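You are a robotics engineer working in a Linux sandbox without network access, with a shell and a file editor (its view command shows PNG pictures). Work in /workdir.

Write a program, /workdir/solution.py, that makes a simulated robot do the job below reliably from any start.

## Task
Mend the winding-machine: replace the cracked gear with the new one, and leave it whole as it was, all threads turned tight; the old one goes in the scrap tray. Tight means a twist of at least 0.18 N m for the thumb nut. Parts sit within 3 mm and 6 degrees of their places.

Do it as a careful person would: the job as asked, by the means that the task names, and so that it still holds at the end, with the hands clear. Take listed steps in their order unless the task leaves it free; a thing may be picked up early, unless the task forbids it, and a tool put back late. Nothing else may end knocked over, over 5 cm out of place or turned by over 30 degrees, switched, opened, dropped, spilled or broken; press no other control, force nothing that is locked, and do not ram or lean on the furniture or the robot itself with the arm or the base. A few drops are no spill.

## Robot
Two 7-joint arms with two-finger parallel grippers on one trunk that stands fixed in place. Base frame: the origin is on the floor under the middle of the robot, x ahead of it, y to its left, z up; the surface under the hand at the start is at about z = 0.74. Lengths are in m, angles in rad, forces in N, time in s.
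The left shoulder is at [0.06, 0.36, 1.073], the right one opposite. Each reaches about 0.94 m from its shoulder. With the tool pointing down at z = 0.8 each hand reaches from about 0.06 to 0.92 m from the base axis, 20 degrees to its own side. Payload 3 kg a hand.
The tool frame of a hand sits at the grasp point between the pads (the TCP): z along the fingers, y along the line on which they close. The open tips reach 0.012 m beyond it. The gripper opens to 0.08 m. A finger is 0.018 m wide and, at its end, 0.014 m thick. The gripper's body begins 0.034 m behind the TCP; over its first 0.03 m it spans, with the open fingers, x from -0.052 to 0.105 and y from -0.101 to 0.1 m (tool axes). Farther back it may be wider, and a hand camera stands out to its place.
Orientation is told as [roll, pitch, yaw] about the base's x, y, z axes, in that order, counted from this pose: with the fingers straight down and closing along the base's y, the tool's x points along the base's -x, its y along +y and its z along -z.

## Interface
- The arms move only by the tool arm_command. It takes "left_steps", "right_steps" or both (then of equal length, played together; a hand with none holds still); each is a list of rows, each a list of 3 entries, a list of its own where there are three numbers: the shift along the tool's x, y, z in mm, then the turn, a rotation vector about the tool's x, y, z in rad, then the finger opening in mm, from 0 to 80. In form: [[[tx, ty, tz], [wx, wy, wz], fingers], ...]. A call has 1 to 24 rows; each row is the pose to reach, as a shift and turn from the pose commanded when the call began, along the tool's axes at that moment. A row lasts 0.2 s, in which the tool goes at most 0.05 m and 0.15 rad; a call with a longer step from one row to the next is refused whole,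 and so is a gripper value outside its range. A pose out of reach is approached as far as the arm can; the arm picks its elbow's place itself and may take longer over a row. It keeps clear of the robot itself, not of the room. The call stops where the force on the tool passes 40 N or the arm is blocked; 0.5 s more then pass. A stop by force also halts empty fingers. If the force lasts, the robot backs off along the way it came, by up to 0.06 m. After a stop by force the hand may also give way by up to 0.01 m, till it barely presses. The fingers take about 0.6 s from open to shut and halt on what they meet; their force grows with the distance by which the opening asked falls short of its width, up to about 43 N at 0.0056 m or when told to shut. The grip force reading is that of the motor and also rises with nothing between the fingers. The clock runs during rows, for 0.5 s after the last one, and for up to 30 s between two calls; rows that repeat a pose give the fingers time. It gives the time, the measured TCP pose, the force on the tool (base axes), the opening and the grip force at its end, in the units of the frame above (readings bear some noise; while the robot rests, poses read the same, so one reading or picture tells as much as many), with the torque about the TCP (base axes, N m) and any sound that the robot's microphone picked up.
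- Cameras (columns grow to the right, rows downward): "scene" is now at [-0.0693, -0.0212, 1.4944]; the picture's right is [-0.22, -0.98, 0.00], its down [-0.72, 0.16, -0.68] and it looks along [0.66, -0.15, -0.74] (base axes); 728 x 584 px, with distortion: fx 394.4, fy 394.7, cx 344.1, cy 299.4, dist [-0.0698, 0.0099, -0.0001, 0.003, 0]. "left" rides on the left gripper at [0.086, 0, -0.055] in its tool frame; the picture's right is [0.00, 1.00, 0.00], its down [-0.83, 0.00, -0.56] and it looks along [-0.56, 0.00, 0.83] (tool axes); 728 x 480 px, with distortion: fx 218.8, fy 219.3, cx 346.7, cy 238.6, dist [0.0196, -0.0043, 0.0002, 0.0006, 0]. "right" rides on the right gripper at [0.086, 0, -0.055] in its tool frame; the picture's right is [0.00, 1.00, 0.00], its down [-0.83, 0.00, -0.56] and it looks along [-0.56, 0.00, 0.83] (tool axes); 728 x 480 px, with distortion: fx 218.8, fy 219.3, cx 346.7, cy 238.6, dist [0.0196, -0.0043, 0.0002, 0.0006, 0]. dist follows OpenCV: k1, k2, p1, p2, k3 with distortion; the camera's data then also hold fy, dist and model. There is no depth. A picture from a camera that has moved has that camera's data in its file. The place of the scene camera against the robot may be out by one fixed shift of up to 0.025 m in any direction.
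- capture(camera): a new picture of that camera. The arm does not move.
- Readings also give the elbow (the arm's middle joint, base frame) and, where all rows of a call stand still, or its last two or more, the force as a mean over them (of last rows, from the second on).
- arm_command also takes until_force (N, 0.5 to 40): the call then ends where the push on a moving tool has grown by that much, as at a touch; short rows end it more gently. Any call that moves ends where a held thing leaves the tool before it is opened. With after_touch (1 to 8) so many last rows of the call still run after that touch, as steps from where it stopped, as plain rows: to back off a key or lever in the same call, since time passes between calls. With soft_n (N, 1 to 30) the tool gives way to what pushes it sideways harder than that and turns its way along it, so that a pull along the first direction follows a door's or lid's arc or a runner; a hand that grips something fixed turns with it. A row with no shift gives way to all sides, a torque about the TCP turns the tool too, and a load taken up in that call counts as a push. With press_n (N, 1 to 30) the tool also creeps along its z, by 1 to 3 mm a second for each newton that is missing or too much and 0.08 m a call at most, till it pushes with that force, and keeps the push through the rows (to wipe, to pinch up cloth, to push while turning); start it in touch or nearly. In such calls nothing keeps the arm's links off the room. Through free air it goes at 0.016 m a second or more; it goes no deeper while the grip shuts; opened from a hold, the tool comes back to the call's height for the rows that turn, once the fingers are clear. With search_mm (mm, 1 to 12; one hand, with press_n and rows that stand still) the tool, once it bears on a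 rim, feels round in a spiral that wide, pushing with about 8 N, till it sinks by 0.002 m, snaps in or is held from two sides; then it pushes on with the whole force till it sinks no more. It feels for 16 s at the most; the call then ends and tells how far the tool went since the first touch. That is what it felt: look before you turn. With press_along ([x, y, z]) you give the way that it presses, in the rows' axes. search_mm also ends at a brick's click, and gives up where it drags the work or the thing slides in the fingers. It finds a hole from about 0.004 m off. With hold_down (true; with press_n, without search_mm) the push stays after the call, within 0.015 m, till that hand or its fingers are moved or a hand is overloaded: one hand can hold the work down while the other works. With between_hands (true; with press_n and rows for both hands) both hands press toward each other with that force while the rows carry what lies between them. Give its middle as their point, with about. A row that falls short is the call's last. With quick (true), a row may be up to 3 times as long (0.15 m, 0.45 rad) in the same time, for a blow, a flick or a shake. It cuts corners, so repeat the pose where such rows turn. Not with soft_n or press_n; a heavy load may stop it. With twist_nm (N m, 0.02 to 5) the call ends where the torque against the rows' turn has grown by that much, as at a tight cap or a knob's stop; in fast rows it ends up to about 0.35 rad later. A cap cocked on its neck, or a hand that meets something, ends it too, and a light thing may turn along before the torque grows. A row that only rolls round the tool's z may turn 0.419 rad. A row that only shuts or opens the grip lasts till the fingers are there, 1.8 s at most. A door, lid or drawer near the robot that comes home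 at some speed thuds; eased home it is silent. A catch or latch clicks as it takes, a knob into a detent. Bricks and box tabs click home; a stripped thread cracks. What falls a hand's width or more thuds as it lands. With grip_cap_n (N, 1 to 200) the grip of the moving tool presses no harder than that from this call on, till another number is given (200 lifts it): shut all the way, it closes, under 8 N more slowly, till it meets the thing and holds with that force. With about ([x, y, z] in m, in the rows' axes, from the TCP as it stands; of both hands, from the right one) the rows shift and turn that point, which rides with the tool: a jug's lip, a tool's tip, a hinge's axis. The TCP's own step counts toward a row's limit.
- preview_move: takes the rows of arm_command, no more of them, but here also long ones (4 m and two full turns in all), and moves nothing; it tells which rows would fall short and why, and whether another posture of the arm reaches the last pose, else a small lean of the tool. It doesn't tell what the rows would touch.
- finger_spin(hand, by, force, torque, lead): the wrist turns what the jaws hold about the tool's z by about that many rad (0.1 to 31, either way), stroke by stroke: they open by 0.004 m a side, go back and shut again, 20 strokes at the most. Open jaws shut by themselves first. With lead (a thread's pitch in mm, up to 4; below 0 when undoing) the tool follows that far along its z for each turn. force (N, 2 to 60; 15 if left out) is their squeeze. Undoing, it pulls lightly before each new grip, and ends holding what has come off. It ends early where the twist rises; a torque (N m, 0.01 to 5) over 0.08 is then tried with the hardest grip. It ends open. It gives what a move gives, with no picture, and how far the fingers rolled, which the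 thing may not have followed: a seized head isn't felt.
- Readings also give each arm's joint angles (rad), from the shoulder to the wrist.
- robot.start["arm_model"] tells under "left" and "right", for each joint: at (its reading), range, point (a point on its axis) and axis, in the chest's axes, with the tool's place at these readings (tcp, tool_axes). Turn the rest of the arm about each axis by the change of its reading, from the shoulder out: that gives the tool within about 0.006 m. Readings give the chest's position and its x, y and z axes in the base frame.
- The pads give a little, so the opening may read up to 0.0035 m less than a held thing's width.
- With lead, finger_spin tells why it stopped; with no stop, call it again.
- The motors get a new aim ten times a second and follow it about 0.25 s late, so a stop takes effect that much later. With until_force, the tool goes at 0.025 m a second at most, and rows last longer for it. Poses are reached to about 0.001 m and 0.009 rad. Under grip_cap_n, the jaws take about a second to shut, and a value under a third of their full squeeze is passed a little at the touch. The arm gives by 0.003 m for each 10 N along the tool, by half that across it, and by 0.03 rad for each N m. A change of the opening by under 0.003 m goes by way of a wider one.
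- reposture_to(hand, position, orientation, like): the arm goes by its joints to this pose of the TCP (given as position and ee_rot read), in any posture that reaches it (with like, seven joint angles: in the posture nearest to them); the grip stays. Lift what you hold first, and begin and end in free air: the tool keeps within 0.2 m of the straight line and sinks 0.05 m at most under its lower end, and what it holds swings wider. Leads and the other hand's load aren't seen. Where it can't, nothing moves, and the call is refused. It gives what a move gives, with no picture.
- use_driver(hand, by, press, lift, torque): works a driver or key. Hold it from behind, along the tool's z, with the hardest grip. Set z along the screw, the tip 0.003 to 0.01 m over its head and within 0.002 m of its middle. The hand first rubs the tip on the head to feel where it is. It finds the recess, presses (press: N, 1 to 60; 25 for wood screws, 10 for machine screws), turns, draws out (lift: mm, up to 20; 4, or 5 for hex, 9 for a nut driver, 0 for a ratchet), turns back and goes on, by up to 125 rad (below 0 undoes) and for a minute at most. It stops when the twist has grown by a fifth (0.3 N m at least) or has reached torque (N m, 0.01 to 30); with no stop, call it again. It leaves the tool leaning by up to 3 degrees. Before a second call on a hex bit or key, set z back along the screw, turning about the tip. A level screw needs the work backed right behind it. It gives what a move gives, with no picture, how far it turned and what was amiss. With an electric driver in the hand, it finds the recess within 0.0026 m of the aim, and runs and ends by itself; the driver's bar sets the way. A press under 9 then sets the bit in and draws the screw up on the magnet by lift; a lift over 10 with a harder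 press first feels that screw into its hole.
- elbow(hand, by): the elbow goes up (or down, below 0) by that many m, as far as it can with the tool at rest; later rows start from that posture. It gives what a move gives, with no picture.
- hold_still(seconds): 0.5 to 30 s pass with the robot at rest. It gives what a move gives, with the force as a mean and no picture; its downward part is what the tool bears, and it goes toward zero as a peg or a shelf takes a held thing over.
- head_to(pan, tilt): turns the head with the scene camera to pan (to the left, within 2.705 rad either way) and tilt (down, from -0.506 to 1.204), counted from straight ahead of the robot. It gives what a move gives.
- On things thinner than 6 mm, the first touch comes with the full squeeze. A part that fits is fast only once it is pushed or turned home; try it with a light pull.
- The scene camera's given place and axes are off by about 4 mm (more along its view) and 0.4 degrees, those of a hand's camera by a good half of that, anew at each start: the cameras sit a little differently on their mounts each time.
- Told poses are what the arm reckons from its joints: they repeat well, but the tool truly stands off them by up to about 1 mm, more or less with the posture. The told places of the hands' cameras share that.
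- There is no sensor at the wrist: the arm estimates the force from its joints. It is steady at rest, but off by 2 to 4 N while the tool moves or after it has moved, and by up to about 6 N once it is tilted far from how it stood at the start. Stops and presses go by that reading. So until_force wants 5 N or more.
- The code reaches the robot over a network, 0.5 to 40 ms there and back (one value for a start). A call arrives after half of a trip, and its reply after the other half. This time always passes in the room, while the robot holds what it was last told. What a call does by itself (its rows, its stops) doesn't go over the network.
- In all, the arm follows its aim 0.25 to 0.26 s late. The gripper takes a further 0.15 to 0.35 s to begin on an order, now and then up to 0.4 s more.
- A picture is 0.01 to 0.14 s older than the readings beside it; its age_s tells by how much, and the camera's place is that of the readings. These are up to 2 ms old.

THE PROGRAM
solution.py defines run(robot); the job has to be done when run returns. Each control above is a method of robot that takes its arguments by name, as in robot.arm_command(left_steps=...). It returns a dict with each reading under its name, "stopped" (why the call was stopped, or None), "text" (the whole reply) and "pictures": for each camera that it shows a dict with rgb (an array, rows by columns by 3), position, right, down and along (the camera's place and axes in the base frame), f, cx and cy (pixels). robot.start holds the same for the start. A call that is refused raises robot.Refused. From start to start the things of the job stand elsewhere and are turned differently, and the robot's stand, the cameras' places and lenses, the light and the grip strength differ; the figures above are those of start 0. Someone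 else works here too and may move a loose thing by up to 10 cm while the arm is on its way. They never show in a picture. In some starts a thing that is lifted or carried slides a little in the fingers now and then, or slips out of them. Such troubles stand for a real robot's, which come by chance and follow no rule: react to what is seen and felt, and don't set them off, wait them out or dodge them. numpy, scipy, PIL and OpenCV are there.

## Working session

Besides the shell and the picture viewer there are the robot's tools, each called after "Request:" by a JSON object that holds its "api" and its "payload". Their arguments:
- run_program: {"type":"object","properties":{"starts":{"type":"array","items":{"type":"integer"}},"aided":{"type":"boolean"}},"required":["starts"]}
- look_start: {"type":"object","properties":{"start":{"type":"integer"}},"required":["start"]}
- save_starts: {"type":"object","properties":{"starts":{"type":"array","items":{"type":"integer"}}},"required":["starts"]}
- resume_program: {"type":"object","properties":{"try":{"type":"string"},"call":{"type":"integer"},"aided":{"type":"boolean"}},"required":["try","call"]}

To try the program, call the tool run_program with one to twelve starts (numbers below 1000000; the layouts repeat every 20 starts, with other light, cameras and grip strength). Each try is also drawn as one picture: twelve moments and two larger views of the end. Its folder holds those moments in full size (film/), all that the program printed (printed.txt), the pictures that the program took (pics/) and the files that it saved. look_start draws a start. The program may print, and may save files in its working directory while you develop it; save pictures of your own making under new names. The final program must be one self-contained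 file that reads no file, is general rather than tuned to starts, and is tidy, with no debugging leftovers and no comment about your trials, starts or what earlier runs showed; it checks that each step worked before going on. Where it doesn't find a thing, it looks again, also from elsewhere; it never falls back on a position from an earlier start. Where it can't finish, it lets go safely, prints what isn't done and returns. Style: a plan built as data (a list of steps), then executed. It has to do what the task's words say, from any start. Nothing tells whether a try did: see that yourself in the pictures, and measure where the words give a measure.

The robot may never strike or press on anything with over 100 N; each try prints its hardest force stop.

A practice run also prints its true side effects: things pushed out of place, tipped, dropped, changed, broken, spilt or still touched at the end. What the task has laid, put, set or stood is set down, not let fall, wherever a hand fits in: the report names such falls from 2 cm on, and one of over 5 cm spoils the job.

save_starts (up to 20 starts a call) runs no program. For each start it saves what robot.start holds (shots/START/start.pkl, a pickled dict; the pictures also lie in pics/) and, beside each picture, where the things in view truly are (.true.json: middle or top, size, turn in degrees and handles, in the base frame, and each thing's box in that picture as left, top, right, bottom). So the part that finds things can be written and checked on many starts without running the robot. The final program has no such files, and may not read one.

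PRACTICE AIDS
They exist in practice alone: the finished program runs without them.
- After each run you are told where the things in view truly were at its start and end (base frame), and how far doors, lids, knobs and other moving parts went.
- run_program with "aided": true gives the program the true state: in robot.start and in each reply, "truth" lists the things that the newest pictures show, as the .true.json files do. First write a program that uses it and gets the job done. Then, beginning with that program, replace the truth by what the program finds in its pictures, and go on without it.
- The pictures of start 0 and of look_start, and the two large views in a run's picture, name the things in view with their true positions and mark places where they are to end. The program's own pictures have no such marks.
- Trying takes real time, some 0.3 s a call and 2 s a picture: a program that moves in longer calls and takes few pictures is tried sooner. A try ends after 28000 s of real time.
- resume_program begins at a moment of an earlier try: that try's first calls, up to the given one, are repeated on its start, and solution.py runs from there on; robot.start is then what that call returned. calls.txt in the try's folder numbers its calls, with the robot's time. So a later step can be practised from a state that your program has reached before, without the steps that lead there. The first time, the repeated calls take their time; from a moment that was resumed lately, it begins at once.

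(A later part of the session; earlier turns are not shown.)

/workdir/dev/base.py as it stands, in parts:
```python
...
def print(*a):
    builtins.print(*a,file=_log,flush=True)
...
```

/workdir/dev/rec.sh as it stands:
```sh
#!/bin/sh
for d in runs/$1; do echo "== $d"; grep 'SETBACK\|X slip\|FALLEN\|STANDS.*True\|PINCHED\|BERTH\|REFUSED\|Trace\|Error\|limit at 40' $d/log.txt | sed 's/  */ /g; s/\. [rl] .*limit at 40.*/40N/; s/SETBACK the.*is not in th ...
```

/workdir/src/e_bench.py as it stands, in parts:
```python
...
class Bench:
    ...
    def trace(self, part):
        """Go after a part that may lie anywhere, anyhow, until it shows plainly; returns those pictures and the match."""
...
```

Request:
{"api": "run_program", "payload": {"starts": [100,101,102,103,104,105,106,107,109,113,115,116], "aided": true}}

```text
start 100: the program ran to its end; ended at 281 s after 183 calls; force stops 0; side effects: none; picture: runs/015_start100/film.png
truly, at the start (base frame, m): pinion middle [0.585, -0.193, 0.786], turned -75.0 degrees; gear middle [0.586, -0.483, 0.768], turned 34.0 degrees; gear bridge middle [0.585, -0.15, 0.787], turned -90.0 degrees; crank middle [0.571, -0.112, 0.813], turned 150.0 degrees; winding cone middle [0.585, -0.193, 0.834], turned -75.0 degrees; axle cap middle [0.585, -0.12, 0.811], turned -90.0 degrees; thumb nut middle [0.585, -0.05, 0.799], turned -90.0 degrees; thumb nut middle [0.585, -0.25, 0.799], turned -90.0 degrees; cracked gear middle [0.588, -0.12, 0.786], turned -90.0 degrees; scrap tray top [0.61, 0.185, 0.755], turned -90.0 degrees; scrap tray middle [0.61, 0.185, 0.761], turned -90.0 degrees; winder base middle [0.585, -0.15, 0.782], turned -90.0 degrees; project board middle [0.545, -0.15, 0.745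], turned -90.0 degrees; winder leaflet middle [0.842, -0.149, 0.873], turned -87.0 degrees
truly, at the end (base frame, m): pinion middle [0.585, -0.193, 0.786], turned -75.0 degrees; gear middle [0.586, -0.483, 0.768], turned 34.0 degrees; gear bridge middle [0.585, -0.15, 0.787], turned -90.0 degrees; crank middle [0.571, -0.112, 0.813], turned 150.0 degrees; winding cone middle [0.448, -0.315, 0.792], turned 138.0 degrees; axle cap middle [0.508, -0.126, 0.757], turned -90.0 degrees; thumb nut middle [0.585, -0.05, 0.799], turned -90.0 degrees; thumb nut middle [0.585, -0.25, 0.799], turned -90.0 degrees; cracked gear middle [0.588, -0.12, 0.786], turned -90.0 degrees; scrap tray top [0.61, 0.185, 0.755], turned -90.0 degrees; scrap tray middle [0.61, 0.185, 0.761], turned -90.0 degrees; project board middle [0.545, -0.15, 0.745], turned -90.0 degrees; winder base middle [0.585, -0.15, 0.782], turned -90.0 degrees
take off cone: the cone is not in the fingers
take off cap: the cap is not in the fingers
take off cap: the cap lies where the fingers cannot get at it
take off cap: the cap lies where the fingers cannot get at it
take off cap: the cap lies where the fingers cannot get at it
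take off cap: the cap lies where the fingers cannot get at it
Not done: take off cap, take off crank, withdraw

start 101: the program ran to its end; ended at 156 s after 122 calls; force stops 0; side effects: none; picture: runs/015_start101/film.png
truly, at the start (base frame, m): pinion middle [0.535, -0.143, 0.786], turned -75.0 degrees; gear middle [0.481, -0.346, 0.768], turned -9.0 degrees; gear bridge middle [0.535, -0.1, 0.787], turned -90.0 degrees; crank middle [0.521, -0.062, 0.813], turned 150.0 degrees; winding cone middle [0.535, -0.143, 0.834], turned -75.0 degrees; axle cap middle [0.535, -0.07, 0.811], turned -90.0 degrees; thumb nut middle [0.535, 0.0, 0.799], turned -90.0 degrees; thumb nut middle [0.535, -0.2, 0.799], turned -90.0 degrees; cracked gear middle [0.538, -0.07, 0.786], turned -90.0 degrees; scrap tray top [0.56, 0.235, 0.755], turned -90.0 degrees; scrap tray middle [0.56, 0.235, 0.761], turned -90.0 degrees; winder base middle [0.535, -0.1, 0.782], turned -90.0 degrees; project board middle [0.495, -0.1, 0.745], turned -90.0 degrees; winder leaflet middle [0.795, -0.115, 0.873], turned -94.0 degrees
truly, at the end (base frame, m): pinion middle [0.535, -0.143, 0.786], turned -75.0 degrees; gear middle [0.481, -0.346, 0.768], turned -9.0 degrees; gear bridge middle [0.535, -0.1, 0.787], turned -90.0 degrees; crank middle [0.521, -0.062, 0.813], turned 150.0 degrees; winding cone middle [0.397, -0.267, 0.792], turned -116.0 degrees; axle cap middle [0.535, -0.07, 0.811], turned -90.0 degrees; thumb nut middle [0.535, 0.0, 0.799], turned -90.0 degrees; thumb nut middle [0.535, -0.2, 0.799], turned -90.0 degrees; cracked gear middle [0.538, -0.07, 0.786], turned -90.0 degrees; scrap tray top [0.56, 0.235, 0.755], turned -90.0 degrees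; project board middle [0.495, -0.1, 0.745], turned -90.0 degrees; winder base middle [0.535, -0.1, 0.782], turned -90.0 degrees; scrap tray middle [0.56, 0.235, 0.761], turned -90.0 degrees; winder leaflet middle [0.795, -0.115, 0.873], turned -94.0 degrees
take off cone: the cone is not in the fingers
take off cone: row 1 steps farther than a row can; nothing moved
take off cone: row 1 steps farther than a row can; nothing moved
take off cone: row 1 steps farther than a row can; nothing moved
take off cone: the right hand does not reach
Not done: take off cone, take off cap, take off crank, withdraw

start 102: the program ran to its end; ended at 134 s after 93 calls; force stops 0; side effects: none; picture: runs/015_start102/film.png
truly, at the start (base frame, m): pinion middle [0.585, -0.193, 0.786], turned -75.0 degrees; gear middle [0.557, -0.431, 0.768], turned -152.0 degrees; gear bridge middle [0.585, -0.15, 0.787], turned -90.0 degrees; crank middle [0.571, -0.112, 0.813], turned 150.0 degrees; winding cone middle [0.585, -0.193, 0.834], turned -75.0 degrees; axle cap middle [0.585, -0.12, 0.811], turned -90.0 degrees; thumb nut middle [0.585, -0.05, 0.799], turned -90.0 degrees; thumb nut middle [0.585, -0.25, 0.799], turned -90.0 degrees; cracked gear middle [0.588, -0.12, 0.786], turned -90.0 degrees; scrap tray top [0.61, 0.185, 0.755], turned -90.0 degrees; winder base middle [0.585, -0.15, 0.782], turned -90.0 degrees; project board middle [0.545, -0.15, 0.745], turned -90.0 degrees; scrap tray middle [0.61, 0.185, 0.761], turned -90.0 degrees; winder leaflet middle [0.865, -0.087, 0.873], turned -101.0 degrees
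truly, at the end (base frame, m): pinion middle [0.585, -0.193, 0.786], turned -75.0 degrees; gear middle [0.497, -0.423, 0.768], turned -152.0 degrees; gear bridge middle [0.585, -0.15, 0.787], turned -90.0 degrees; crank middle [0.571, -0.112, 0.813], turned 150.0 degrees; winding cone middle [0.45, -0.315, 0.792], turned 106.0 degrees; axle cap middle [0.585, -0.12, 0.811], turned -90.0 degrees; thumb nut middle [0.585, -0.05, 0.799], turned -90.0 degrees; thumb nut middle [0.585, -0.25, 0.799], turned -90.0 degrees; cracked gear middle [0.588, -0.12, 0.786], turned -90.0 degrees; scrap tray top [0.61, 0.185, 0.755], turned -90.0 degrees; project board middle [0.545, -0.15, 0.745], turned -90.0 degrees; winder base middle [0.585, -0.15, 0.782], turned -90.0 degrees; scrap tray middle [0.61, 0.185, 0.761], turned -90.0 degrees
take off cone: the cone is not in the fingers
take off cone: row 1 steps farther than a row can; nothing moved
take off cone: row 1 steps farther than a row can; nothing moved
take off cone: row 1 steps farther than a row can; nothing moved
take off cone: row 1 steps farther than a row can; nothing moved
Not done: take off cone, take off cap, take off crank, withdraw

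start 103: the program ran to its end; ended at 318 s after 243 calls; force stops 0; side effects: none; picture: runs/015_start103/film.png
truly, at the start (base frame, m): pinion middle [0.635, -0.293, 0.786], turned -75.0 degrees; gear middle [0.639, -0.571, 0.768], turned 121.0 degrees; gear bridge middle [0.635, -0.25, 0.787], turned -90.0 degrees; crank middle [0.621, -0.212, 0.813], turned 150.0 degrees; winding cone middle [0.635, -0.293, 0.834], turned -75.0 degrees; axle cap middle [0.635, -0.22, 0.811], turned -90.0 degrees; thumb nut middle [0.635, -0.15, 0.799], turned -90.0 degrees; thumb nut middle [0.635, -0.35, 0.799], turned -90.0 degrees; cracked gear middle [0.638, -0.22, 0.786], turned -90.0 degrees; scrap tray top [0.66, 0.085, 0.755], turned -90.0 degrees; scrap tray middle [0.66, 0.085, 0.761], turned -90.0 degrees; project board middle [0.595, -0.25, 0.745], turned -90.0 degrees; winder base middle [0.635, -0.25, 0.782], turned -90.0 degrees
truly, at the end (base frame, m): pinion middle [0.635, -0.293, 0.786], turned -75.0 degrees; gear middle [0.639, -0.571, 0.768], turned 121.0 degrees; gear bridge middle [0.635, -0.25, 0.787], turned -90.0 degrees; crank middle [0.519, -0.102, 0.771], turned 152.0 degrees; winding cone middle [0.499, -0.415, 0.792], turned -76.0 degrees; axle cap middle [0.534, -0.228, 0.757], turned -74.0 degrees; thumb nut middle [0.635, -0.15, 0.799], turned -90.0 degrees; thumb nut middle [0.635, -0.35, 0.799], turned -90.0 degrees; cracked gear middle [0.638, -0.22, 0.786], turned -90.0 degrees; scrap tray top [0.66, 0.085, 0.755], turned -90.0 degrees; project board middle [0.595, -0.25, 0.745], turned -90.0 degrees; winder base middle [0.635, -0.25, 0.782], turned -90.0 degrees
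take off cone: the cone is not in the fingers
take off cap: the cap is not in the fingers
take off crank: the crank is not in the fingers
The winder is mended.

start 104: the program ran to its end; ended at 411 s after 292 calls; force stops 1, the hardest at 45 N; side effects: none; picture: runs/015_start104/film.png
truly, at the start (base frame, m): pinion middle [0.485, -0.193, 0.786], turned -75.0 degrees; gear middle [0.441, -0.372, 0.768], turned -19.0 degrees; gear bridge middle [0.485, -0.15, 0.787], turned -90.0 degrees; crank middle [0.471, -0.112, 0.813], turned 150.0 degrees; winding cone middle [0.485, -0.193, 0.834], turned -75.0 degrees; axle cap middle [0.485, -0.12, 0.811], turned -90.0 degrees; thumb nut middle [0.485, -0.05, 0.799], turned -90.0 degrees; thumb nut middle [0.485, -0.25, 0.799], turned -90.0 degrees; cracked gear middle [0.488, -0.12, 0.786], turned -90.0 degrees; scrap tray top [0.51, 0.185, 0.755], turned -90.0 degrees; scrap tray middle [0.51, 0.185, 0.761], turned -90.0 degrees; winder base middle [0.485, -0.15, 0.782], turned -90.0 degrees; project board middle [0.445, -0.15, 0.745], turned -90.0 degrees; winder leaflet middle [0.779, -0.142, 0.873], turned -86.0 degrees
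truly, at the end (base frame, m): pinion middle [0.485, -0.193, 0.786], turned -75.0 degrees; gear middle [0.441, -0.372, 0.768], turned -19.0 degrees; gear bridge middle [0.485, -0.15, 0.787], turned -90.0 degrees; crank middle [0.371, -0.003, 0.771], turned 151.0 degrees; winding cone middle [0.349, -0.315, 0.792], turned -79.0 degrees; axle cap middle [0.385, -0.127, 0.757], turned 78.0 degrees; thumb nut middle [0.485, -0.05, 0.799], turned -90.0 degrees; thumb nut middle [0.485, -0.25, 0.799], turned -90.0 degrees; cracked gear middle [0.488, -0.12, 0.786], turned -90.0 degrees; scrap tray top [0.51, 0.185, 0.755], turned -90.0 degrees; scrap tray middle [0.51, 0.185, 0.761], turned -90.0 degrees; winder base middle [0.485, -0.15, 0.782], turned -90.0 degrees; project board middle [0.445, -0.15, 0.745], turned -90.0 degrees
take off cone: the cone is not in the fingers
take off cap: the cap is not in the fingers
take off crank: the crank is not in the fingers
The winder is mended.

start 105: the program ran to its end; ended at 295 s after 188 calls; force stops 0; side effects: none; picture: runs/015_start105/film.png
truly, at the start (base frame, m): pinion middle [0.535, -0.243, 0.786], turned -75.0 degrees; gear middle [0.589, -0.434, 0.768], turned -61.0 degrees; gear bridge middle [0.535, -0.2, 0.787], turned -90.0 degrees; crank middle [0.521, -0.162, 0.813], turned 150.0 degrees; winding cone middle [0.535, -0.243, 0.834], turned -75.0 degrees; axle cap middle [0.535, -0.17, 0.811], turned -90.0 degrees; thumb nut middle [0.535, -0.1, 0.799], turned -90.0 degrees; thumb nut middle [0.535, -0.3, 0.799], turned -90.0 degrees; cracked gear middle [0.538, -0.17, 0.786], turned -90.0 degrees; scrap tray top [0.56, 0.135, 0.755], turned -90.0 degrees; scrap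 tray middle [0.56, 0.135, 0.761], turned -90.0 degrees; winder base middle [0.535, -0.2, 0.782], turned -90.0 degrees; project board middle [0.495, -0.2, 0.745], turned -90.0 degrees
truly, at the end (base frame, m): pinion middle [0.535, -0.243, 0.786], turned -75.0 degrees; gear middle [0.589, -0.434, 0.768], turned -61.0 degrees; gear bridge middle [0.535, -0.2, 0.787], turned -90.0 degrees; crank middle [0.521, -0.162, 0.813], turned 150.0 degrees; winding cone middle [0.398, -0.365, 0.792], turned 72.0 degrees; axle cap middle [0.475, -0.174, 0.773], turned -90.0 degrees; thumb nut middle [0.535, -0.1, 0.799], turned -90.0 degrees; thumb nut middle [0.535, -0.3, 0.799], turned -90.0 degrees; cracked gear middle [0.538, -0.17, 0.786], turned -90.0 degrees; scrap tray top [0.56, 0.135, 0.755], turned -90.0 degrees; project board middle [0.495, -0.2, 0.745], turned -90.0 degrees; winder base middle [0.535, -0.2, 0.782], turned -90.0 degrees; scrap tray middle [0.56, 0.135, 0.761], turned -90.0 degrees
take off cone: the cone is not in the fingers
take off cap: the cap is not in the fingers
take off cap: the cap lies where the fingers cannot get at it
take off cap: the cap lies where the fingers cannot get at it
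take off cap: the cap lies where the fingers cannot get at it
take off cap: the cap lies where the fingers cannot get at it
Not done: take off cap, take off crank, withdraw

start 106: the program ran to its end; ended at 283 s after 180 calls; force stops 0; side effects: none; picture: runs/015_start106/film.png
truly, at the start (base frame, m): pinion middle [0.635, -0.093, 0.786], turned -75.0 degrees; gear middle [0.692, -0.332, 0.768], turned 139.0 degrees; gear bridge middle [0.635, -0.05, 0.787], turned -90.0 degrees; crank middle [0.621, -0.012, 0.813], turned 150.0 degrees; winding cone middle [0.635, -0.093, 0.834], turned -75.0 degrees; axle cap middle [0.635, -0.02, 0.811], turned -90.0 degrees; thumb nut middle [0.635, 0.05, 0.799], turned -90.0 degrees; thumb nut middle [0.635, -0.15, 0.799], turned -90.0 degrees; cracked gear middle [0.638, -0.02, 0.786], turned -90.0 degrees; scrap tray top [0.66, 0.285, 0.755], turned -90.0 degrees; scrap tray middle [0.66, 0.285, 0.761], turned -90.0 degrees; project board middle [0.595, -0.05, 0.745], turned -90.0 degrees; winder base middle [0.635, -0.05, 0.782], turned -90.0 degrees
truly, at the end (base frame, m): pinion middle [0.635, -0.093, 0.786], turned -75.0 degrees; gear middle [0.692, -0.332, 0.768], turned 139.0 degrees; gear bridge middle [0.635, -0.05, 0.787], turned -90.0 degrees; crank middle [0.621, -0.012, 0.813], turned 150.0 degrees; winding cone middle [0.498, -0.216, 0.792], turned 10.0 degrees; axle cap middle [0.601, -0.022, 0.784], turned -89.0 degrees; thumb nut middle [0.635, 0.05, 0.799], turned -90.0 degrees; thumb nut middle [0.635, -0.15, 0.799], turned -90.0 degrees; cracked gear middle [0.638, -0.02, 0.786], turned -90.0 degrees; scrap tray top [0.66, 0.285, 0.755], turned -90.0 degrees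; scrap tray middle [0.66, 0.285, 0.761], turned -90.0 degrees
take off cone: the cone is not in the fingers
take off cap: the cap is not in the fingers
take off cap: the cap lies where the fingers cannot get at it
take off cap: the cap lies where the fingers cannot get at it
take off cap: the cap lies where the fingers cannot get at it
take off cap: the cap lies where the fingers cannot get at it
Not done: take off cap, take off crank, withdraw

start 107: the program ran to its end; ended at 735 s after 345 calls; force stops 0; side effects: cone winder cone on the floor; picture: runs/015_start107/film.png
truly, at the start (base frame, m): pinion middle [0.685, -0.193, 0.786], turned -75.0 degrees; gear middle [0.771, -0.483, 0.768], turned -104.0 degrees; gear bridge middle [0.685, -0.15, 0.787], turned -90.0 degrees; crank middle [0.671, -0.112, 0.813], turned 150.0 degrees; winding cone middle [0.685, -0.193, 0.834], turned -75.0 degrees; axle cap middle [0.685, -0.12, 0.811], turned -90.0 degrees; thumb nut middle [0.685, -0.05, 0.799], turned -90.0 degrees; thumb nut middle [0.685, -0.25, 0.799], turned -90.0 degrees; cracked gear middle [0.688, -0.12, 0.786], turned -90.0 degrees; scrap tray top [0.71, 0.185, 0.755], turned -90.0 degrees; project board middle [0.645, -0.15, 0.745], turned -90.0 degrees; winder base middle [0.685, -0.15, 0.782], turned -90.0 degrees; scrap tray middle [0.71, 0.185, 0.761], turned -90.0 degrees
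truly, at the end (base frame, m): pinion middle [0.685, -0.193, 0.786], turned -75.0 degrees; gear middle [0.771, -0.483, 0.768], turned -104.0 degrees; gear bridge middle [0.685, -0.15, 0.787], turned -90.0 degrees; crank middle [0.671, -0.112, 0.813], turned 150.0 degrees; winding cone middle [0.559, -0.093, 0.018], turned -48.0 degrees; axle cap middle [0.685, -0.12, 0.811], turned -90.0 degrees; thumb nut middle [0.685, -0.05, 0.799], turned -90.0 degrees; thumb nut middle [0.685, -0.25, 0.799], turned -90.0 degrees; cracked gear middle [0.688, -0.12, 0.786], turned -90.0 degrees; scrap tray top [0.71, 0.185, 0.755], turned -90.0 degrees
take off cone: the cone is not in the fingers
take off cone: the cone is nowhere to be seen
take off cone: the cone is nowhere to be seen
take off cone: the cone is nowhere to be seen
take off cone: the cone is nowhere to be seen
Not done: take off cone, take off cap, take off crank, withdraw

start 109: the program ran to its end; ended at 334 s after 265 calls; force stops 0; side effects: none; picture: runs/015_start109/film.png
truly, at the start (base frame, m): pinion middle [0.585, -0.093, 0.786], turned -75.0 degrees; gear middle [0.574, -0.324, 0.768], turned -45.0 degrees; gear bridge middle [0.585, -0.05, 0.787], turned -90.0 degrees; crank middle [0.571, -0.012, 0.813], turned 150.0 degrees; winding cone middle [0.585, -0.093, 0.834], turned -75.0 degrees; axle cap middle [0.585, -0.02, 0.811], turned -90.0 degrees; thumb nut middle [0.585, 0.05, 0.799], turned -90.0 degrees; thumb nut middle [0.585, -0.15, 0.799], turned -90.0 degrees; cracked gear middle [0.588, -0.02, 0.786], turned -90.0 degrees; scrap tray top [0.61, 0.285, 0.755], turned -90.0 degrees; scrap tray middle [0.61, 0.285, 0.761], turned -90.0 degrees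; winder base middle [0.585, -0.05, 0.782], turned -90.0 degrees; project board middle [0.545, -0.05, 0.745], turned -90.0 degrees
truly, at the end (base frame, m): pinion middle [0.585, -0.093, 0.786], turned -75.0 degrees; gear middle [0.574, -0.324, 0.768], turned -45.0 degrees; gear bridge middle [0.585, -0.05, 0.787], turned -90.0 degrees; crank middle [0.468, 0.1, 0.771], turned 150.0 degrees; winding cone middle [0.448, -0.216, 0.792], turned 32.0 degrees; axle cap middle [0.486, -0.028, 0.757], turned 102.0 degrees; thumb nut middle [0.585, 0.05, 0.799], turned -90.0 degrees; thumb nut middle [0.585, -0.15, 0.799], turned -90.0 degrees; cracked gear middle [0.588, -0.02, 0.786], turned -90.0 degrees; scrap tray top [0.61, 0.285, 0.755], turned -90.0 degrees; scrap tray middle [0.61, 0.285, 0.761], turned -90.0 degrees
take off cone: the cone is not in the fingers
take off cap: the cap is not in the fingers
take off crank: the crank is not in the fingers
The winder is mended.

start 113: the program ran to its end; ended at 313 s after 250 calls; force stops 0; side effects: none; picture: runs/015_start113/film.png
truly, at the start (base frame, m): pinion middle [0.685, -0.093, 0.786], turned -75.0 degrees; gear middle [0.682, -0.276, 0.768], turned -152.0 degrees; gear bridge middle [0.685, -0.05, 0.787], turned -90.0 degrees; crank middle [0.671, -0.012, 0.813], turned 150.0 degrees; winding cone middle [0.685, -0.093, 0.834], turned -75.0 degrees; axle cap middle [0.685, -0.02, 0.811], turned -90.0 degrees; thumb nut middle [0.685, 0.05, 0.799], turned -90.0 degrees; thumb nut middle [0.685, -0.15, 0.799], turned -90.0 degrees; cracked gear middle [0.688, -0.02, 0.786], turned -90.0 degrees; scrap tray top [0.71, 0.285, 0.755], turned -90.0 degrees; scrap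 tray middle [0.71, 0.285, 0.761], turned -90.0 degrees; project board middle [0.645, -0.05, 0.745], turned -90.0 degrees; winder base middle [0.685, -0.05, 0.782], turned -90.0 degrees
truly, at the end (base frame, m): pinion middle [0.685, -0.093, 0.786], turned -75.0 degrees; gear middle [0.682, -0.276, 0.768], turned -152.0 degrees; gear bridge middle [0.685, -0.05, 0.787], turned -90.0 degrees; crank middle [0.569, 0.098, 0.771], turned 150.0 degrees; winding cone middle [0.549, -0.215, 0.792], turned -77.0 degrees; axle cap middle [0.584, -0.027, 0.757], turned -135.0 degrees; thumb nut middle [0.685, 0.05, 0.799], turned -90.0 degrees; thumb nut middle [0.685, -0.15, 0.799], turned -90.0 degrees; cracked gear middle [0.688, -0.021, 0.786], turned -90.0 degrees; scrap tray top [0.71, 0.285, 0.755], turned -90.0 degrees; scrap tray middle [0.71, 0.285, 0.761], turned -90.0 degrees
take off cone: the cone is not in the fingers
take off cap: the cap is not in the fingers
take off crank: the crank is not in the fingers
The winder is mended.

start 115: the program ran to its end; ended at 778 s after 537 calls; force stops 0; side effects: none; picture: runs/015_start115/film.png
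truly, at the start (base frame, m): pinion middle [0.635, -0.293, 0.786], turned -75.0 degrees; gear middle [0.565, -0.461, 0.768], turned -103.0 degrees; gear bridge middle [0.635, -0.25, 0.787], turned -90.0 degrees; crank middle [0.621, -0.212, 0.813], turned 150.0 degrees; winding cone middle [0.635, -0.293, 0.834], turned -75.0 degrees; axle cap middle [0.635, -0.22, 0.811], turned -90.0 degrees; thumb nut middle [0.635, -0.15, 0.799], turned -90.0 degrees; thumb nut middle [0.635, -0.35, 0.799], turned -90.0 degrees; cracked gear middle [0.638, -0.22, 0.786], turned -90.0 degrees; scrap tray top [0.66, 0.085, 0.755], turned -90.0 degrees; scrap tray middle [0.66, 0.085, 0.761], turned -90.0 degrees; project board middle [0.595, -0.25, 0.745], turned -90.0 degrees; winder base middle [0.635, -0.25, 0.782], turned -90.0 degrees
truly, at the end (base frame, m): pinion middle [0.635, -0.293, 0.786], turned -75.0 degrees; gear middle [0.565, -0.461, 0.768], turned -103.0 degrees; gear bridge middle [0.635, -0.25, 0.787], turned -90.0 degrees; crank middle [0.522, -0.103, 0.771], turned 151.0 degrees; winding cone middle [0.492, -0.416, 0.792], turned 96.0 degrees; axle cap middle [0.534, -0.227, 0.757], turned 101.0 degrees; thumb nut middle [0.635, -0.15, 0.799], turned -90.0 degrees; thumb nut middle [0.635, -0.35, 0.799], turned -90.0 degrees; cracked gear middle [0.638, -0.22, 0.786], turned -90.0 degrees; scrap tray top [0.66, 0.085, 0.755], turned -90.0 degrees; project board middle [0.595, -0.25, 0.745], turned -90.0 degrees; winder base middle [0.635, -0.25, 0.782], turned -90.0 degrees
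take off cone: the cone is not in the fingers
take off cap: the cap is not in the fingers
take off cap: the cap will not stand
take off crank: the crank is not in the fingers
take off crank: the crank lies where the fingers cannot get at it
take off crank: the right hand does not reach
The winder is mended.

start 116: the program ran to its end; ended at 222 s after 149 calls; force stops 0; side effects: none; picture: runs/015_start116/film.png
truly, at the start (base frame, m): pinion middle [0.585, -0.293, 0.786], turned -75.0 degrees; gear middle [0.541, -0.554, 0.768], turned -155.0 degrees; gear bridge middle [0.585, -0.25, 0.787], turned -90.0 degrees; crank middle [0.571, -0.212, 0.813], turned 150.0 degrees; winding cone middle [0.585, -0.293, 0.834], turned -75.0 degrees; axle cap middle [0.585, -0.22, 0.811], turned -90.0 degrees; thumb nut middle [0.585, -0.15, 0.799], turned -90.0 degrees; thumb nut middle [0.585, -0.35, 0.799], turned -90.0 degrees; cracked gear middle [0.588, -0.22, 0.786], turned -90.0 degrees; scrap tray top [0.61, 0.085, 0.755], turned -90.0 degrees; scrap tray middle [0.61, 0.085, 0.761], turned -90.0 degrees; winder base middle [0.585, -0.25, 0.782], turned -90.0 degrees; project board middle [0.545, -0.25, 0.745], turned -90.0 degrees; winder leaflet middle [0.826, -0.187, 0.873], turned -91.0 degrees
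truly, at the end (base frame, m): pinion middle [0.585, -0.293, 0.786], turned -75.0 degrees; gear middle [0.541, -0.554, 0.768], turned -155.0 degrees; gear bridge middle [0.585, -0.25, 0.787], turned -90.0 degrees; crank middle [0.571, -0.212, 0.813], turned 150.0 degrees; winding cone middle [0.448, -0.415, 0.792], turned -77.0 degrees; axle cap middle [0.552, -0.238, 0.787], turned 144.0 degrees; thumb nut middle [0.585, -0.15, 0.799], turned -90.0 degrees; thumb nut middle [0.585, -0.35, 0.799], turned -90.0 degrees; cracked gear middle [0.588, -0.22, 0.786], turned -90.0 degrees; scrap tray top [0.61, 0.085, 0.755], turned -90.0 degrees; project board middle [0.545, -0.25, 0.745], turned -90.0 degrees; winder base middle [0.585, -0.25, 0.782], turned -90.0 degrees
take off cone: the cone is not in the fingers
take off cap: the cap is not in the fingers
take off cap: the cap lies where the fingers cannot get at it
take off cap: the cap lies where the fingers cannot get at it
take off cap: the cap lies where the fingers cannot get at it
take off cap: the cap lies where the fingers cannot get at it
Not done: take off cap, take off crank, withdraw
```

```bash
cd /workdir; dev/rec.sh '015_start10[01256]' 135 | awk '!/cannot get at/ || !s[c]++ {if(!stop[c]) print} /cannot get at/{stop[c]=1} /^==/{c=$2; if(stop[p])print; p=c}'; grep -B6 -m1 REFUSED runs/015_start102/log.txt | cut -c1-220
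```

```text
== runs/015_start100
 51.0 X slip cone 0
 53.6 LOST
 66.9 FALLEN cone 0.14 (534.2 -260.5 792.5 y171.4 t111.5) share 0.96 w 0.51 CERR [-0.4 -0. 0.6] truetilt 112 yaw 59.0
 86.2 FALLEN cone 0.14 (534.3 -261.0 792.7 y169.1 t111.8) share 0.96 w 0.51 CERR [-0.1 -0.3 0.7] truetilt 112 yaw 59.0
 109.4 PINCHED cone w33.6/33.0 o47 tcp [-2.8 -0.7 32.9] hand [-6 -39 -13] tilt 112 CERR [-0.4 -0.4 -0.7] truetilt 111 yaw 59.0
 109.4 BERTH [0 60 15] (449.0 -315.0 757.6 y179.9 t12.0)
 132.9 FALLEN cone 0.14 (449.6 -315.4 751.2 y104.9 t0.1) share 0.87 w 0.42 CERR [-0.4 -0.3 -0.2] truetilt 0 yaw 137.0
 132.9 STANDS cone True (449.6 -315.3 750.8 y179.9 t0.0)
 174.2 X slip cap 6
 176.8 LOST
 189.3 FALLEN cap 0.14 (508.0 -126.6 751.6 y51.5 t1.4) share 0.88 w 0.43 CERR [-0.1 -0.5 0.8] truetilt 0 yaw -90.0
 189.3 SETBACK the cap lies where the fingers cannot get at it
== runs/015_start101
 48.6 X slip cone 0
 51.2 LOST
 64.4 FALLEN cone 0.14 (475.9 -116.3 791.8 y19.6 t111.4) share 0.97 w 0.52 CERR [-0.3 -0.2 -0. ] truetilt 112 yaw 175.0
 84.2 FALLEN cone 0.14 (475.8 -116.8 792.8 y61.1 t111.7) share 0.96 w 0.51 CERR [-0.5 -0.6 0.7] truetilt 112 yaw 175.0
 104.8 PINCHED cone w33.3/33.0 o47 tcp [4.3 4.3 35.5] hand [-4 52 -143] tilt 112 CERR [-0.2 -0. 0.3] truetilt 112 yaw 174.0
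 104.8 BERTH [0 -48 44] (398.0 -265.0 757.8 y179.7 t12.0)
 128.2 REFUSED arm_command row 1 steps farther than a row can; nothing moved
 133.9 REFUSED arm_command row 1 steps farther than a row can; nothing moved
 139.8 REFUSED arm_command row 1 steps farther than a row can; nothing moved
 146.1 FALLEN cone 0.14 (397.2 -266.9 751.7 y-131.5 t0.5) share 0.91 w 0.46 CERR [0.6 0.1 0.3] truetilt 0 yaw -116.0
 146.1 STANDS cone True (397.3 -266.8 750.9 y179.7 t0.0)
 153.5 SETBACK the right hand does not reach
== runs/015_start102
 54.2 X slip cone 7
 56.6 LOST
 70.0 FALLEN cone 0.14 (471.0 -266.2 774.7 y175.0 t97.8) share 0.97 w 0.52 CERR [0.2 0.3 0.2] truetilt 98 yaw -108.0
 89.1 FALLEN cone 0.14 (470.9 -266.2 775.6 y160.2 t98.5) share 0.94 w 0.49 CERR [0.2 0.3 0.6] truetilt 98 yaw -108.0
 103.6 PINCHED cone w30.1/30.0 o44 tcp [-1.9 1.1 59. ] hand [-1 50 163] tilt 98 CERR [0.1 -0.4 1.1] truetilt 98 yaw -107.0
 103.6 BERTH [0 -48 0] (449.0 -315.0 753.3 y29.8 t0.0)
 124.0 REFUSED arm_command row 1 steps farther than a row can; nothing moved
 126.4 REFUSED arm_command row 1 steps farther than a row can; nothing moved
 128.8 REFUSED arm_command row 1 steps farther than a row can; nothing moved
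 131.2 REFUSED arm_command row 1 steps farther than a row can; nothing moved
== runs/015_start105
 59.3 X slip cone 5
 61.7 LOST
 75.5 FALLEN cone 0.14 (436.3 -246.6 775.1 y30.9 t97.8) share 0.94 w 0.49 CERR [1. 0. 0.7] truetilt 98 yaw 106.0
 94.8 FALLEN cone 0.14 (436.5 -246.5 775.1 y-149.9 t97.9) share 0.91 w 0.46 CERR [1.2 0.1 0.5] truetilt 98 yaw 106.0
 117.8 PINCHED cone w33.7/33.0 o47 tcp [-1.3 -2.3 33.5] hand [10 -37 7] tilt 98 CERR [-0.2 -0.1 1. ] truetilt 98 yaw 106.0
 117.8 BERTH [0 60 0] (399.0 -365.0 753.7 y120.0 t0.0)
 142.8 FALLEN cone 0.14 (398.3 -364.8 751.6 y-66.9 t0.2) share 0.87 w 0.42 CERR [0.3 0. 0.2] truetilt 0 yaw 72.0
 142.8 STANDS cone True (398.3 -365.0 751.3 y120.0 t0.0)
 183.3 X slip cap 4
 185.7 LOST
 199.4 FALLEN cap 0.14 (475.2 -173.4 767.5 y-133.0 t3.5) share 0.83 w 0.38 CERR [-0. 0.3 0.7] truetilt 0 yaw -90.0
 199.4 SETBACK the cap lies where the fingers cannot get at it
== runs/015_start106
 50.8 X slip cone 5
 53.5 LOST
 67.0 FALLEN cone 0.14 (542.5 -119.7 775.0 y12.0 t97.9) share 0.97 w 0.52 CERR [1.5 0.7 0.5] truetilt 98 yaw 159.0
 86.0 FALLEN cone 0.14 (542.0 -120.1 775.8 y173.7 t98.4) share 0.96 w 0.51 CERR [0.9 0.4 0.9] truetilt 98 yaw 159.0
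 110.2 PINCHED cone w33.7/33.0 o47 tcp [-1.3 2.2 33.5] hand [8 -38 1] tilt 99 CERR [0.7 0.5 -0.3] truetilt 98 yaw 158.0
 110.2 BERTH [0 60 0] (499.0 -215.0 754.1 y-120.0 t0.0)
 133.9 FALLEN cone 0.14 (499.1 -215.2 751.7 y-161.9 t0.1) share 0.92 w 0.47 CERR [1.1 0.7 0.3] truetilt 0 yaw 10.0
 133.9 STANDS cone True (499.1 -215.3 751.6 y-120.0 t0.0)
 172.9 X slip cap 0
 175.6 LOST
 189.3 FALLEN cap 0.14 (601.2 -21.2 778.3 y-1.3 t1.2) share 0.73 w 0.28 CERR [0.3 0.9 0.5] truetilt 0 yaw -89.0
 189.3 SETBACK the cap lies where the fingers cannot get at it
 118.2        . r 17 [17.8 -1.5 17.5] -0.05 22.0 {'until_force': 6} -> [ 446.6 -313.5  811.1] [  0.1 -47.3  -1.8] w29.9 g36 f [ 1.6  0.1 -1.1] tz 0.04 q7 -3.512 stopped in row 13 (right hand): the force on the tool chang
 119.6        . r 1 [-0.  0. -0.] -0.00 44.0  -> [ 446.7 -314.4  810.7] [  0.  -47.2  -1.4] w44.0 g0 f [ 1.8 -0.4 -0.2] tz 0.11 q7 -3.512  
 120.9        . r 2 [-38.3   0.  -35.5] -0.00 44.0  -> [ 446.  -315.   862.5] [  0.1 -47.2  -1.4] w44.0 g0 f [ 0.9 -0.4 -0.6] tz 0.0 q7 -3.412  
 122.9      . r 7 [-22.    0.  -20.4] -0.00 44.0  -> [ 445.5 -314.5  889.6] [ 0.  -5.4 -1.5] w44.0 g0 f [ 0.7  0.1 -0.3] tz 0.03 q7 -3.281  
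 122.9      > look_round cone
 124.0        . r 24 [ -4.3 -13.9  -1.7] -3.13 80.0  -> [ 445.1 -316.1  891.5] [  0.7  -6.2 -20.2] w80.1 g0 f [-0.2  0.4  0.1] tz 0.08 q7 -2.976  
 124.0        REFUSED arm_command row 1 steps farther than a row can; nothing moved
```

```bash
cd /workdir && grep -h 'X slip cone' runs/015_*/log.txt | awk '{printf "%s ", $NF}'; echo; for d in runs/015_*; do grep -m1 'FALLEN cone' $d/log.txt | awk '{printf "%s %s %s|", $5,$6,$9}'; done; echo; grep -B1 -A5 'X slip cone' runs/015_start107/log.txt | cut -c1-200; python - <<'E'
import json
for l in open('/workdir/runs/015_start107/trace.jsonl'):
    o=json.loads(l)
    if 45<o.get('time_s',0)<62:
        print(o['time_s'],[(t['centre'],t['tilt']) for t in o.get('truth',[]) if t['name']=='winding cone'],o.get('heard'))
for r,T in ((102,(100,125)),(100,(105,140))):
  for l in open(f'/workdir/runs/015_start{r}/trace.jsonl'):
    o=json.loads(l)
    if T[0]<o.get('time_s',0)<T[1] and o.get('time_s')!=globals().get('p'): p=o['time_s']; print(r,p,o['right_joint angles'])
E
dev/rec.sh '015_start115' 125 | sed -n '6,60p'
```

```text
0 0 7 8 9 5 5 0 6 4 3 9 
(534.2 -260.5 t111.5)|(475.9 -116.3 t111.4)|(471.0 -266.2 t97.8)|(540.9 -376.8 t0.3)|(373.9 -286.4 t0.2)|(436.3 -246.6 t97.8)|(542.5 -119.7 t97.9)|(803.1 -209.1 t36.2)|(481.3 -152.1 t97.7)|(624.7 -154.3 t0.3)|(584.9 -296.9 t111.8)|(483.5 -381.7 t0.1)|
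  59.2      . r 3 [ 31.3 -28.4  -2.8] 0.00 35.0  -> [ 653.6 -219.7  878.7] [ 0.   0.  -0.2] w34.6 g0 f [-1.1  1.2 -0.6] tz -0.02 q7 0.253  
  59.2      X slip cone 0
  60.2      . r 1 [ 0. -0. -0.] 0.00 22.0  -> [ 653.5 -219.8  878.8] [ 0.   0.  -0.2] w21.6 g0 f [-1.   1.2  0.2] tz -0.05 q7 0.253  
  61.7      SETBACK the cone is not in the fingers
  61.7  > free_hand
  62.9    . r 1 [ 0.  0. -0.] 0.00 50.0  -> [ 653.5 -219.8  878.8] [ 0.   0.  -0.2] w49.6 g0 f [-0.8  1.1  0.3] tz 0.0 q7 0.253  
  63.8    . r 2 [ -0.    0.  -51.5] 0.00 50.0  -> [ 653.5 -220.   930. ] [ 0.   0.  -0.2] w49.6 g0 f [-0.6  0.3 -1.1] tz 0.08 q7 0.25  
 103.8 PINCHED cone w33.6/33.0 o47 tcp [-2.5 1.4 32.9] hand [6 -41 15] tilt 113 CERR [1. 0. 0.8] truetilt 111 yaw -165.0
 103.8 BERTH [0 60 60] (479.0 -411.0 758.2 y-90.1 t12.0)
 130.3 FALLEN cone 0.14 (478.3 -412.6 751.4 y-49.1 t0.1) share 0.89 w 0.44 CERR [0.4 0.5 0. ] truetilt 0 yaw 66.0
 130.3 STANDS cone True (478.4 -412.5 751.3 y-90.1 t0.0)
 174.9 X slip cap 1
 177.3 LOST
 190.9 FALLEN cap 0.14 (590.2 -279.2 775.8 y148.1 t90.4) share 0.95 w 0.50 CERR [-0.1 0.1 -0.3] truetilt 90 yaw -122.0
 212.4 FALLEN cap 0.14 (590.5 -279.1 776.3 y-32.4 t90.4) share 0.72 w 0.47 CERR [0.2 0.1 0.3] truetilt 90 yaw -122.0
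 230.6 PINCHED cap w12.5/12.3 o20 tcp [-4.4 -8.1 6.2] hand [0 -9 58] tilt 90 CERR [0.7 0.3 -0.2] truetilt 90 yaw -122.0
 230.6 BERTH [15 0 9] (535.0 -227.0 762.2 y-30.0 t75.0)
 255.3 FALLEN cap 0.14 (532.8 -224.8 760.3 y99.9 t90.7) share 0.87 w 0.64 CERR [-0.2 0.3 0.2] truetilt 90 yaw -170.0
 275.0 PINCHED cap w12.5/12.3 o26 tcp [-9.8 -2.1 6.2] hand [-1 2 10] tilt 91 CERR [-0.4 0.4 1. ] truetilt 90 yaw -170.0
 275.0 BERTH [20 0 4] (535.0 -227.0 762.0 y90.0 t70.0)
 299.0 FALLEN cap 0.14 (538.8 -224.0 760.7 y-83.4 t91.4) share 0.99 w 0.66 CERR [0.5 0.1 0.5] truetilt 90 yaw -178.0
 317.1 PINCHED cap w12.5/12.3 o26 tcp [3.1 9.5 6.1] hand [-1 0 2] tilt 91 CERR [0.5 0.2 0. ] truetilt 91 yaw -178.0
 317.1 BERTH [20 0 -14] (535.0 -227.0 762.0 y-150.0 t70.0)
 340.5 FALLEN cap 0.14 (532.3 -223.1 760.4 y-102.3 t91.9) share 0.96 w 0.62 CERR [-0.5 -0. 0.2] truetilt 90 yaw 168.0
 360.5 PINCHED cap w12.5/12.3 o26 tcp [8.1 -5.9 6.2] hand [-2 -2 -11] tilt 92 CERR [0.1 0.4 -0.9] truetilt 90 yaw 169.0
 360.5 BERTH [20 0 -14] (535.0 -227.0 761.9 y-90.0 t70.0)
 383.6 FALLEN cap 0.14 (539.6 -225.7 761.4 y67.9 t94.0) share 0.99 w 0.72 CERR [0.1 0.3 1. ] truetilt 90 yaw 164.0
 405.0 PINCHED cap w12.5/12.3 o26 tcp [-3.1 9.5 6.1] hand [-4 -8 -14] tilt 94 CERR [1.6 0.1 1.1] truetilt 91 yaw 164.0
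 405.0 BERTH [20 0 -16] (535.0 -227.0 762.0 y120.0 t70.0)
 414.0 SETBACK the cap will not stand
 429.0 FALLEN cap 0.14 (537.5 -224.3 760.1 y72.6 t87.5) share 0.88 w 0.64 CERR [0.3 0.6 0.3] truetilt 86 yaw 171.0
 441.9 PINCHED cap w12.5/12.3 o26 tcp [-10. 0. 6.2] hand [-2 14 162] tilt 88 CERR [0.4 -0.3 -0.6] truetilt 88 yaw 168.0
 441.9 BERTH [-20 0 0] (535.0 -227.0 762.0 y-90.0 t70.0)
 470.1 FALLEN cap 0.14 (536.1 -229.4 760.5 y86.1 t92.2) share 1.00 w 0.68 CERR [0.4 0.4 0.3] truetilt 90 yaw 0.0
 487.2 PINCHED cap w16.6/17.2 o31 tcp [6.7 -6.7 9.1] hand [-6 -20 94] tilt 92 CERR [-0.3 0.1 -1. ] truetilt 89 yaw 6.0
 487.2 BERTH [0 51 137] (535.0 -227.0 756.7 y180.0 t21.0)
 518.8 FALLEN cap 0.14 (534.1 -225.9 751.6 y69.7 t1.4) share 0.99 w 0.54 CERR [0.3 0.1 0.8] truetilt 0 yaw 120.0
 518.8 STANDS cap True (534.3 -225.9 751.3 y180.0 t0.0)
 564.6 X slip crank 1
 567.2 LOST
 580.7 FALLEN crank 0.14 (590.3 -199.2 794.0 y102.8 t124.1) share 0.65 w 0.53 CERR [0.1 -0.6 0.2] truetilt 127 yaw 134.0
 580.7 SETBACK the crank lies where the fingers cannot get at it
 607.2 FALLEN crank 0.14 (590.4 -199.5 795.3 y106.0 t125.9) share 0.63 w 0.44 CERR [0.4 -0.8 1.3] truetilt 127 yaw 134.0
 632.0 PINCHED crank w10.6/11.0 o25 tcp [0. 17. 5.5] hand [19 -31 -37] tilt 106 CERR [0.3 0.5 0.3] truetilt 107 yaw 145.0
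 632.0 BERTH [-30 -9 -45] (535.0 -111.0 765.9 y-30.0 t60.4)
 652.8 FALLEN crank 0.14 (529.5 -116.8 765.3 y49.4 t91.5) share 0.82 w 0.98 CERR [0.1 -0.3 0.8] truetilt 93 yaw 129.0
 672.7 SETBACK the right hand does not reach
 691.4 FALLEN crank 0.14 (529.6 -117.0 765.7 y54.4 t92.4) share 0.83 w 1.00 CERR [0.2 -0.6 0.8] truetilt 93 yaw 129.0
 712.2 PINCHED crank w15.0/16.0 o30 tcp [-32.7 7.2 34.7] hand [0 45 -141] tilt 93 CERR [0.4 -0.1 3.1] truetilt 93 yaw 128.0
 712.2 BERTH [5 -42 -169] (535.0 -111.0 755.4 y-60.0 t7.0)
 738.6 FALLEN crank 0.14 (531.8 -112.7 751.6 y-67.5 t3.3) share 0.88 w 1.14 CERR [0.9 -0.5 -0.1] truetilt 4 yaw 113.0
 738.6 STANDS crank True (531.9 -113.0 752.1 y-67.6 t4.0)Traceback (most recent call last):
  File "<stdin>", line 2, in <module>
FileNotFoundError: [Errno 2] No such file or directory: '/workdir/runs/015_start107/trace.jsonl'
```

```bash
cd /workdir && ls runs/015_start107 | grep -v '^p[0-9]' | tr '\n' ' '; ls runs/013_start26 | grep -v '^p[0-9]' | tr '\n' ' '; echo; grep -B8 -m1 'does not reach' runs/015_start115/log.txt | cut -c1-170; grep -A12 -m1 PINCHED runs/015_start102/log.txt | cut -c1-170 | head -8; du -sh runs; df -h . | tail -1
```

```text
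calls.txt film film.png log.txt pics printed.txt solution.py calls.txt film film.png log.txt pics printed.txt solution.py 
 652.8      > pick_up_as_it_lies crank
 666.5        . r 15 [-46.1  14.5  48.9] -1.09 30.0  -> [ 484.6 -106.5  808.3] [  12.7   48.6 -132. ] w30.1 g0 f [0.3 0.8 0.2] tz -0.22 q7 -1.264  
 667.4        . r 1 [-3.3 -0.   2.1] 0.00 30.0  -> [ 483.5 -108.5  804. ] [  12.4   49.4 -132.2] w30.1 g0 f [0.3 0.6 0.1] tz -0.24 q7 -1.36  
 668.1        . r 1 [ 1.4 -0.3  0.8] -0.00 30.0  -> [ 485.4 -107.9  803.9] [  12.    48.7 -132.5] w30.1 g0 f [0.6 0.3 0.2] tz -0.12 q7 -1.367  
 668.8        . r 1 [ 0.3 -1.  -0.7] -0.00 30.0  -> [ 484.  -106.2  805. ] [  12.7   48.9 -132. ] w30.1 g0 f [ 0.8  0.1 -0.6] tz -0.1 q7 -1.365  
 671.3        . r 13 [-27.7  -4.1  23.1] 0.00 30.0 {'until_force': 8} -> [ 484.7 -107.6  780.9] [  11.8   49.  -132.5] w30.1 g0 f [1.2 0.4 0.4] tz -0.09 q7 -1.848  
 672.0        . r 1 [-9.1 -2.   7.8] -0.00 30.0  -> [ 484.7 -107.3  779.6] [  11.8   49.  -132.5] w30.1 g0 f [1.2 0.1 0.4] tz -0.08 q7 -1.887  
 672.7        . r 1 [-8.3 -1.6  6.8] -0.00 30.0  -> [ 485.  -107.2  778.4] [  12.2   48.5 -132.2] w30.1 g0 f [ 1.3 -0.1  0.4] tz -0.04 q7 -1.888  
 672.7        SETBACK the right hand does not reach
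 103.6      PINCHED cone w30.1/30.0 o44 tcp [-1.9  1.1 59. ] hand [ -1  50 163] tilt 98 CERR [ 0.1 -0.4  1.1] truetilt 98 yaw -107.0
 103.6      BERTH [  0 -48   0] (449.0 -315.0 753.3 y29.8 t0.0)
 103.6      > set_down
 111.5        . r 24 [54.4 33.1 -5. ] -2.10 22.0  -> [ 434.9 -291.7  828.1] [ -0.5 -11.5 -71.8] w29.9 g36 f [-1.  -0.6  0.1] tz 0.13 q7 -1.951  
 115.0        . r 14 [-25.2   4.1   5.9] -1.10 22.0  -> [ 446.6 -313.5  827.2] [  0.  -46.2  -4.4] w29.9 g35 f [ 1.5 -0.3 -1.1] tz 0.09 q7 -3.163  
 118.2        . r 17 [17.8 -1.5 17.5] -0.05 22.0 {'until_force': 6} -> [ 446.6 -313.5  811.1] [  0.1 -47.3  -1.8] w29.9 g36 f [ 1.6  0.1 -1.1] tz 0.04 q7 -3.512 stopped i
 119.6        . r 1 [-0.  0. -0.] -0.00 44.0  -> [ 446.7 -314.4  810.7] [  0.  -47.2  -1.4] w44.0 g0 f [ 1.8 -0.4 -0.2] tz 0.11 q7 -3.512  
 120.9        . r 2 [-38.3   0.  -35.5] -0.00 44.0  -> [ 446.  -315.   862.5] [  0.1 -47.2  -1.4] w44.0 g0 f [ 0.9 -0.4 -0.6] tz 0.0 q7 -3.412  
4.2G	runs
/dev/vda        252G  5.6G   76G   7% /
```

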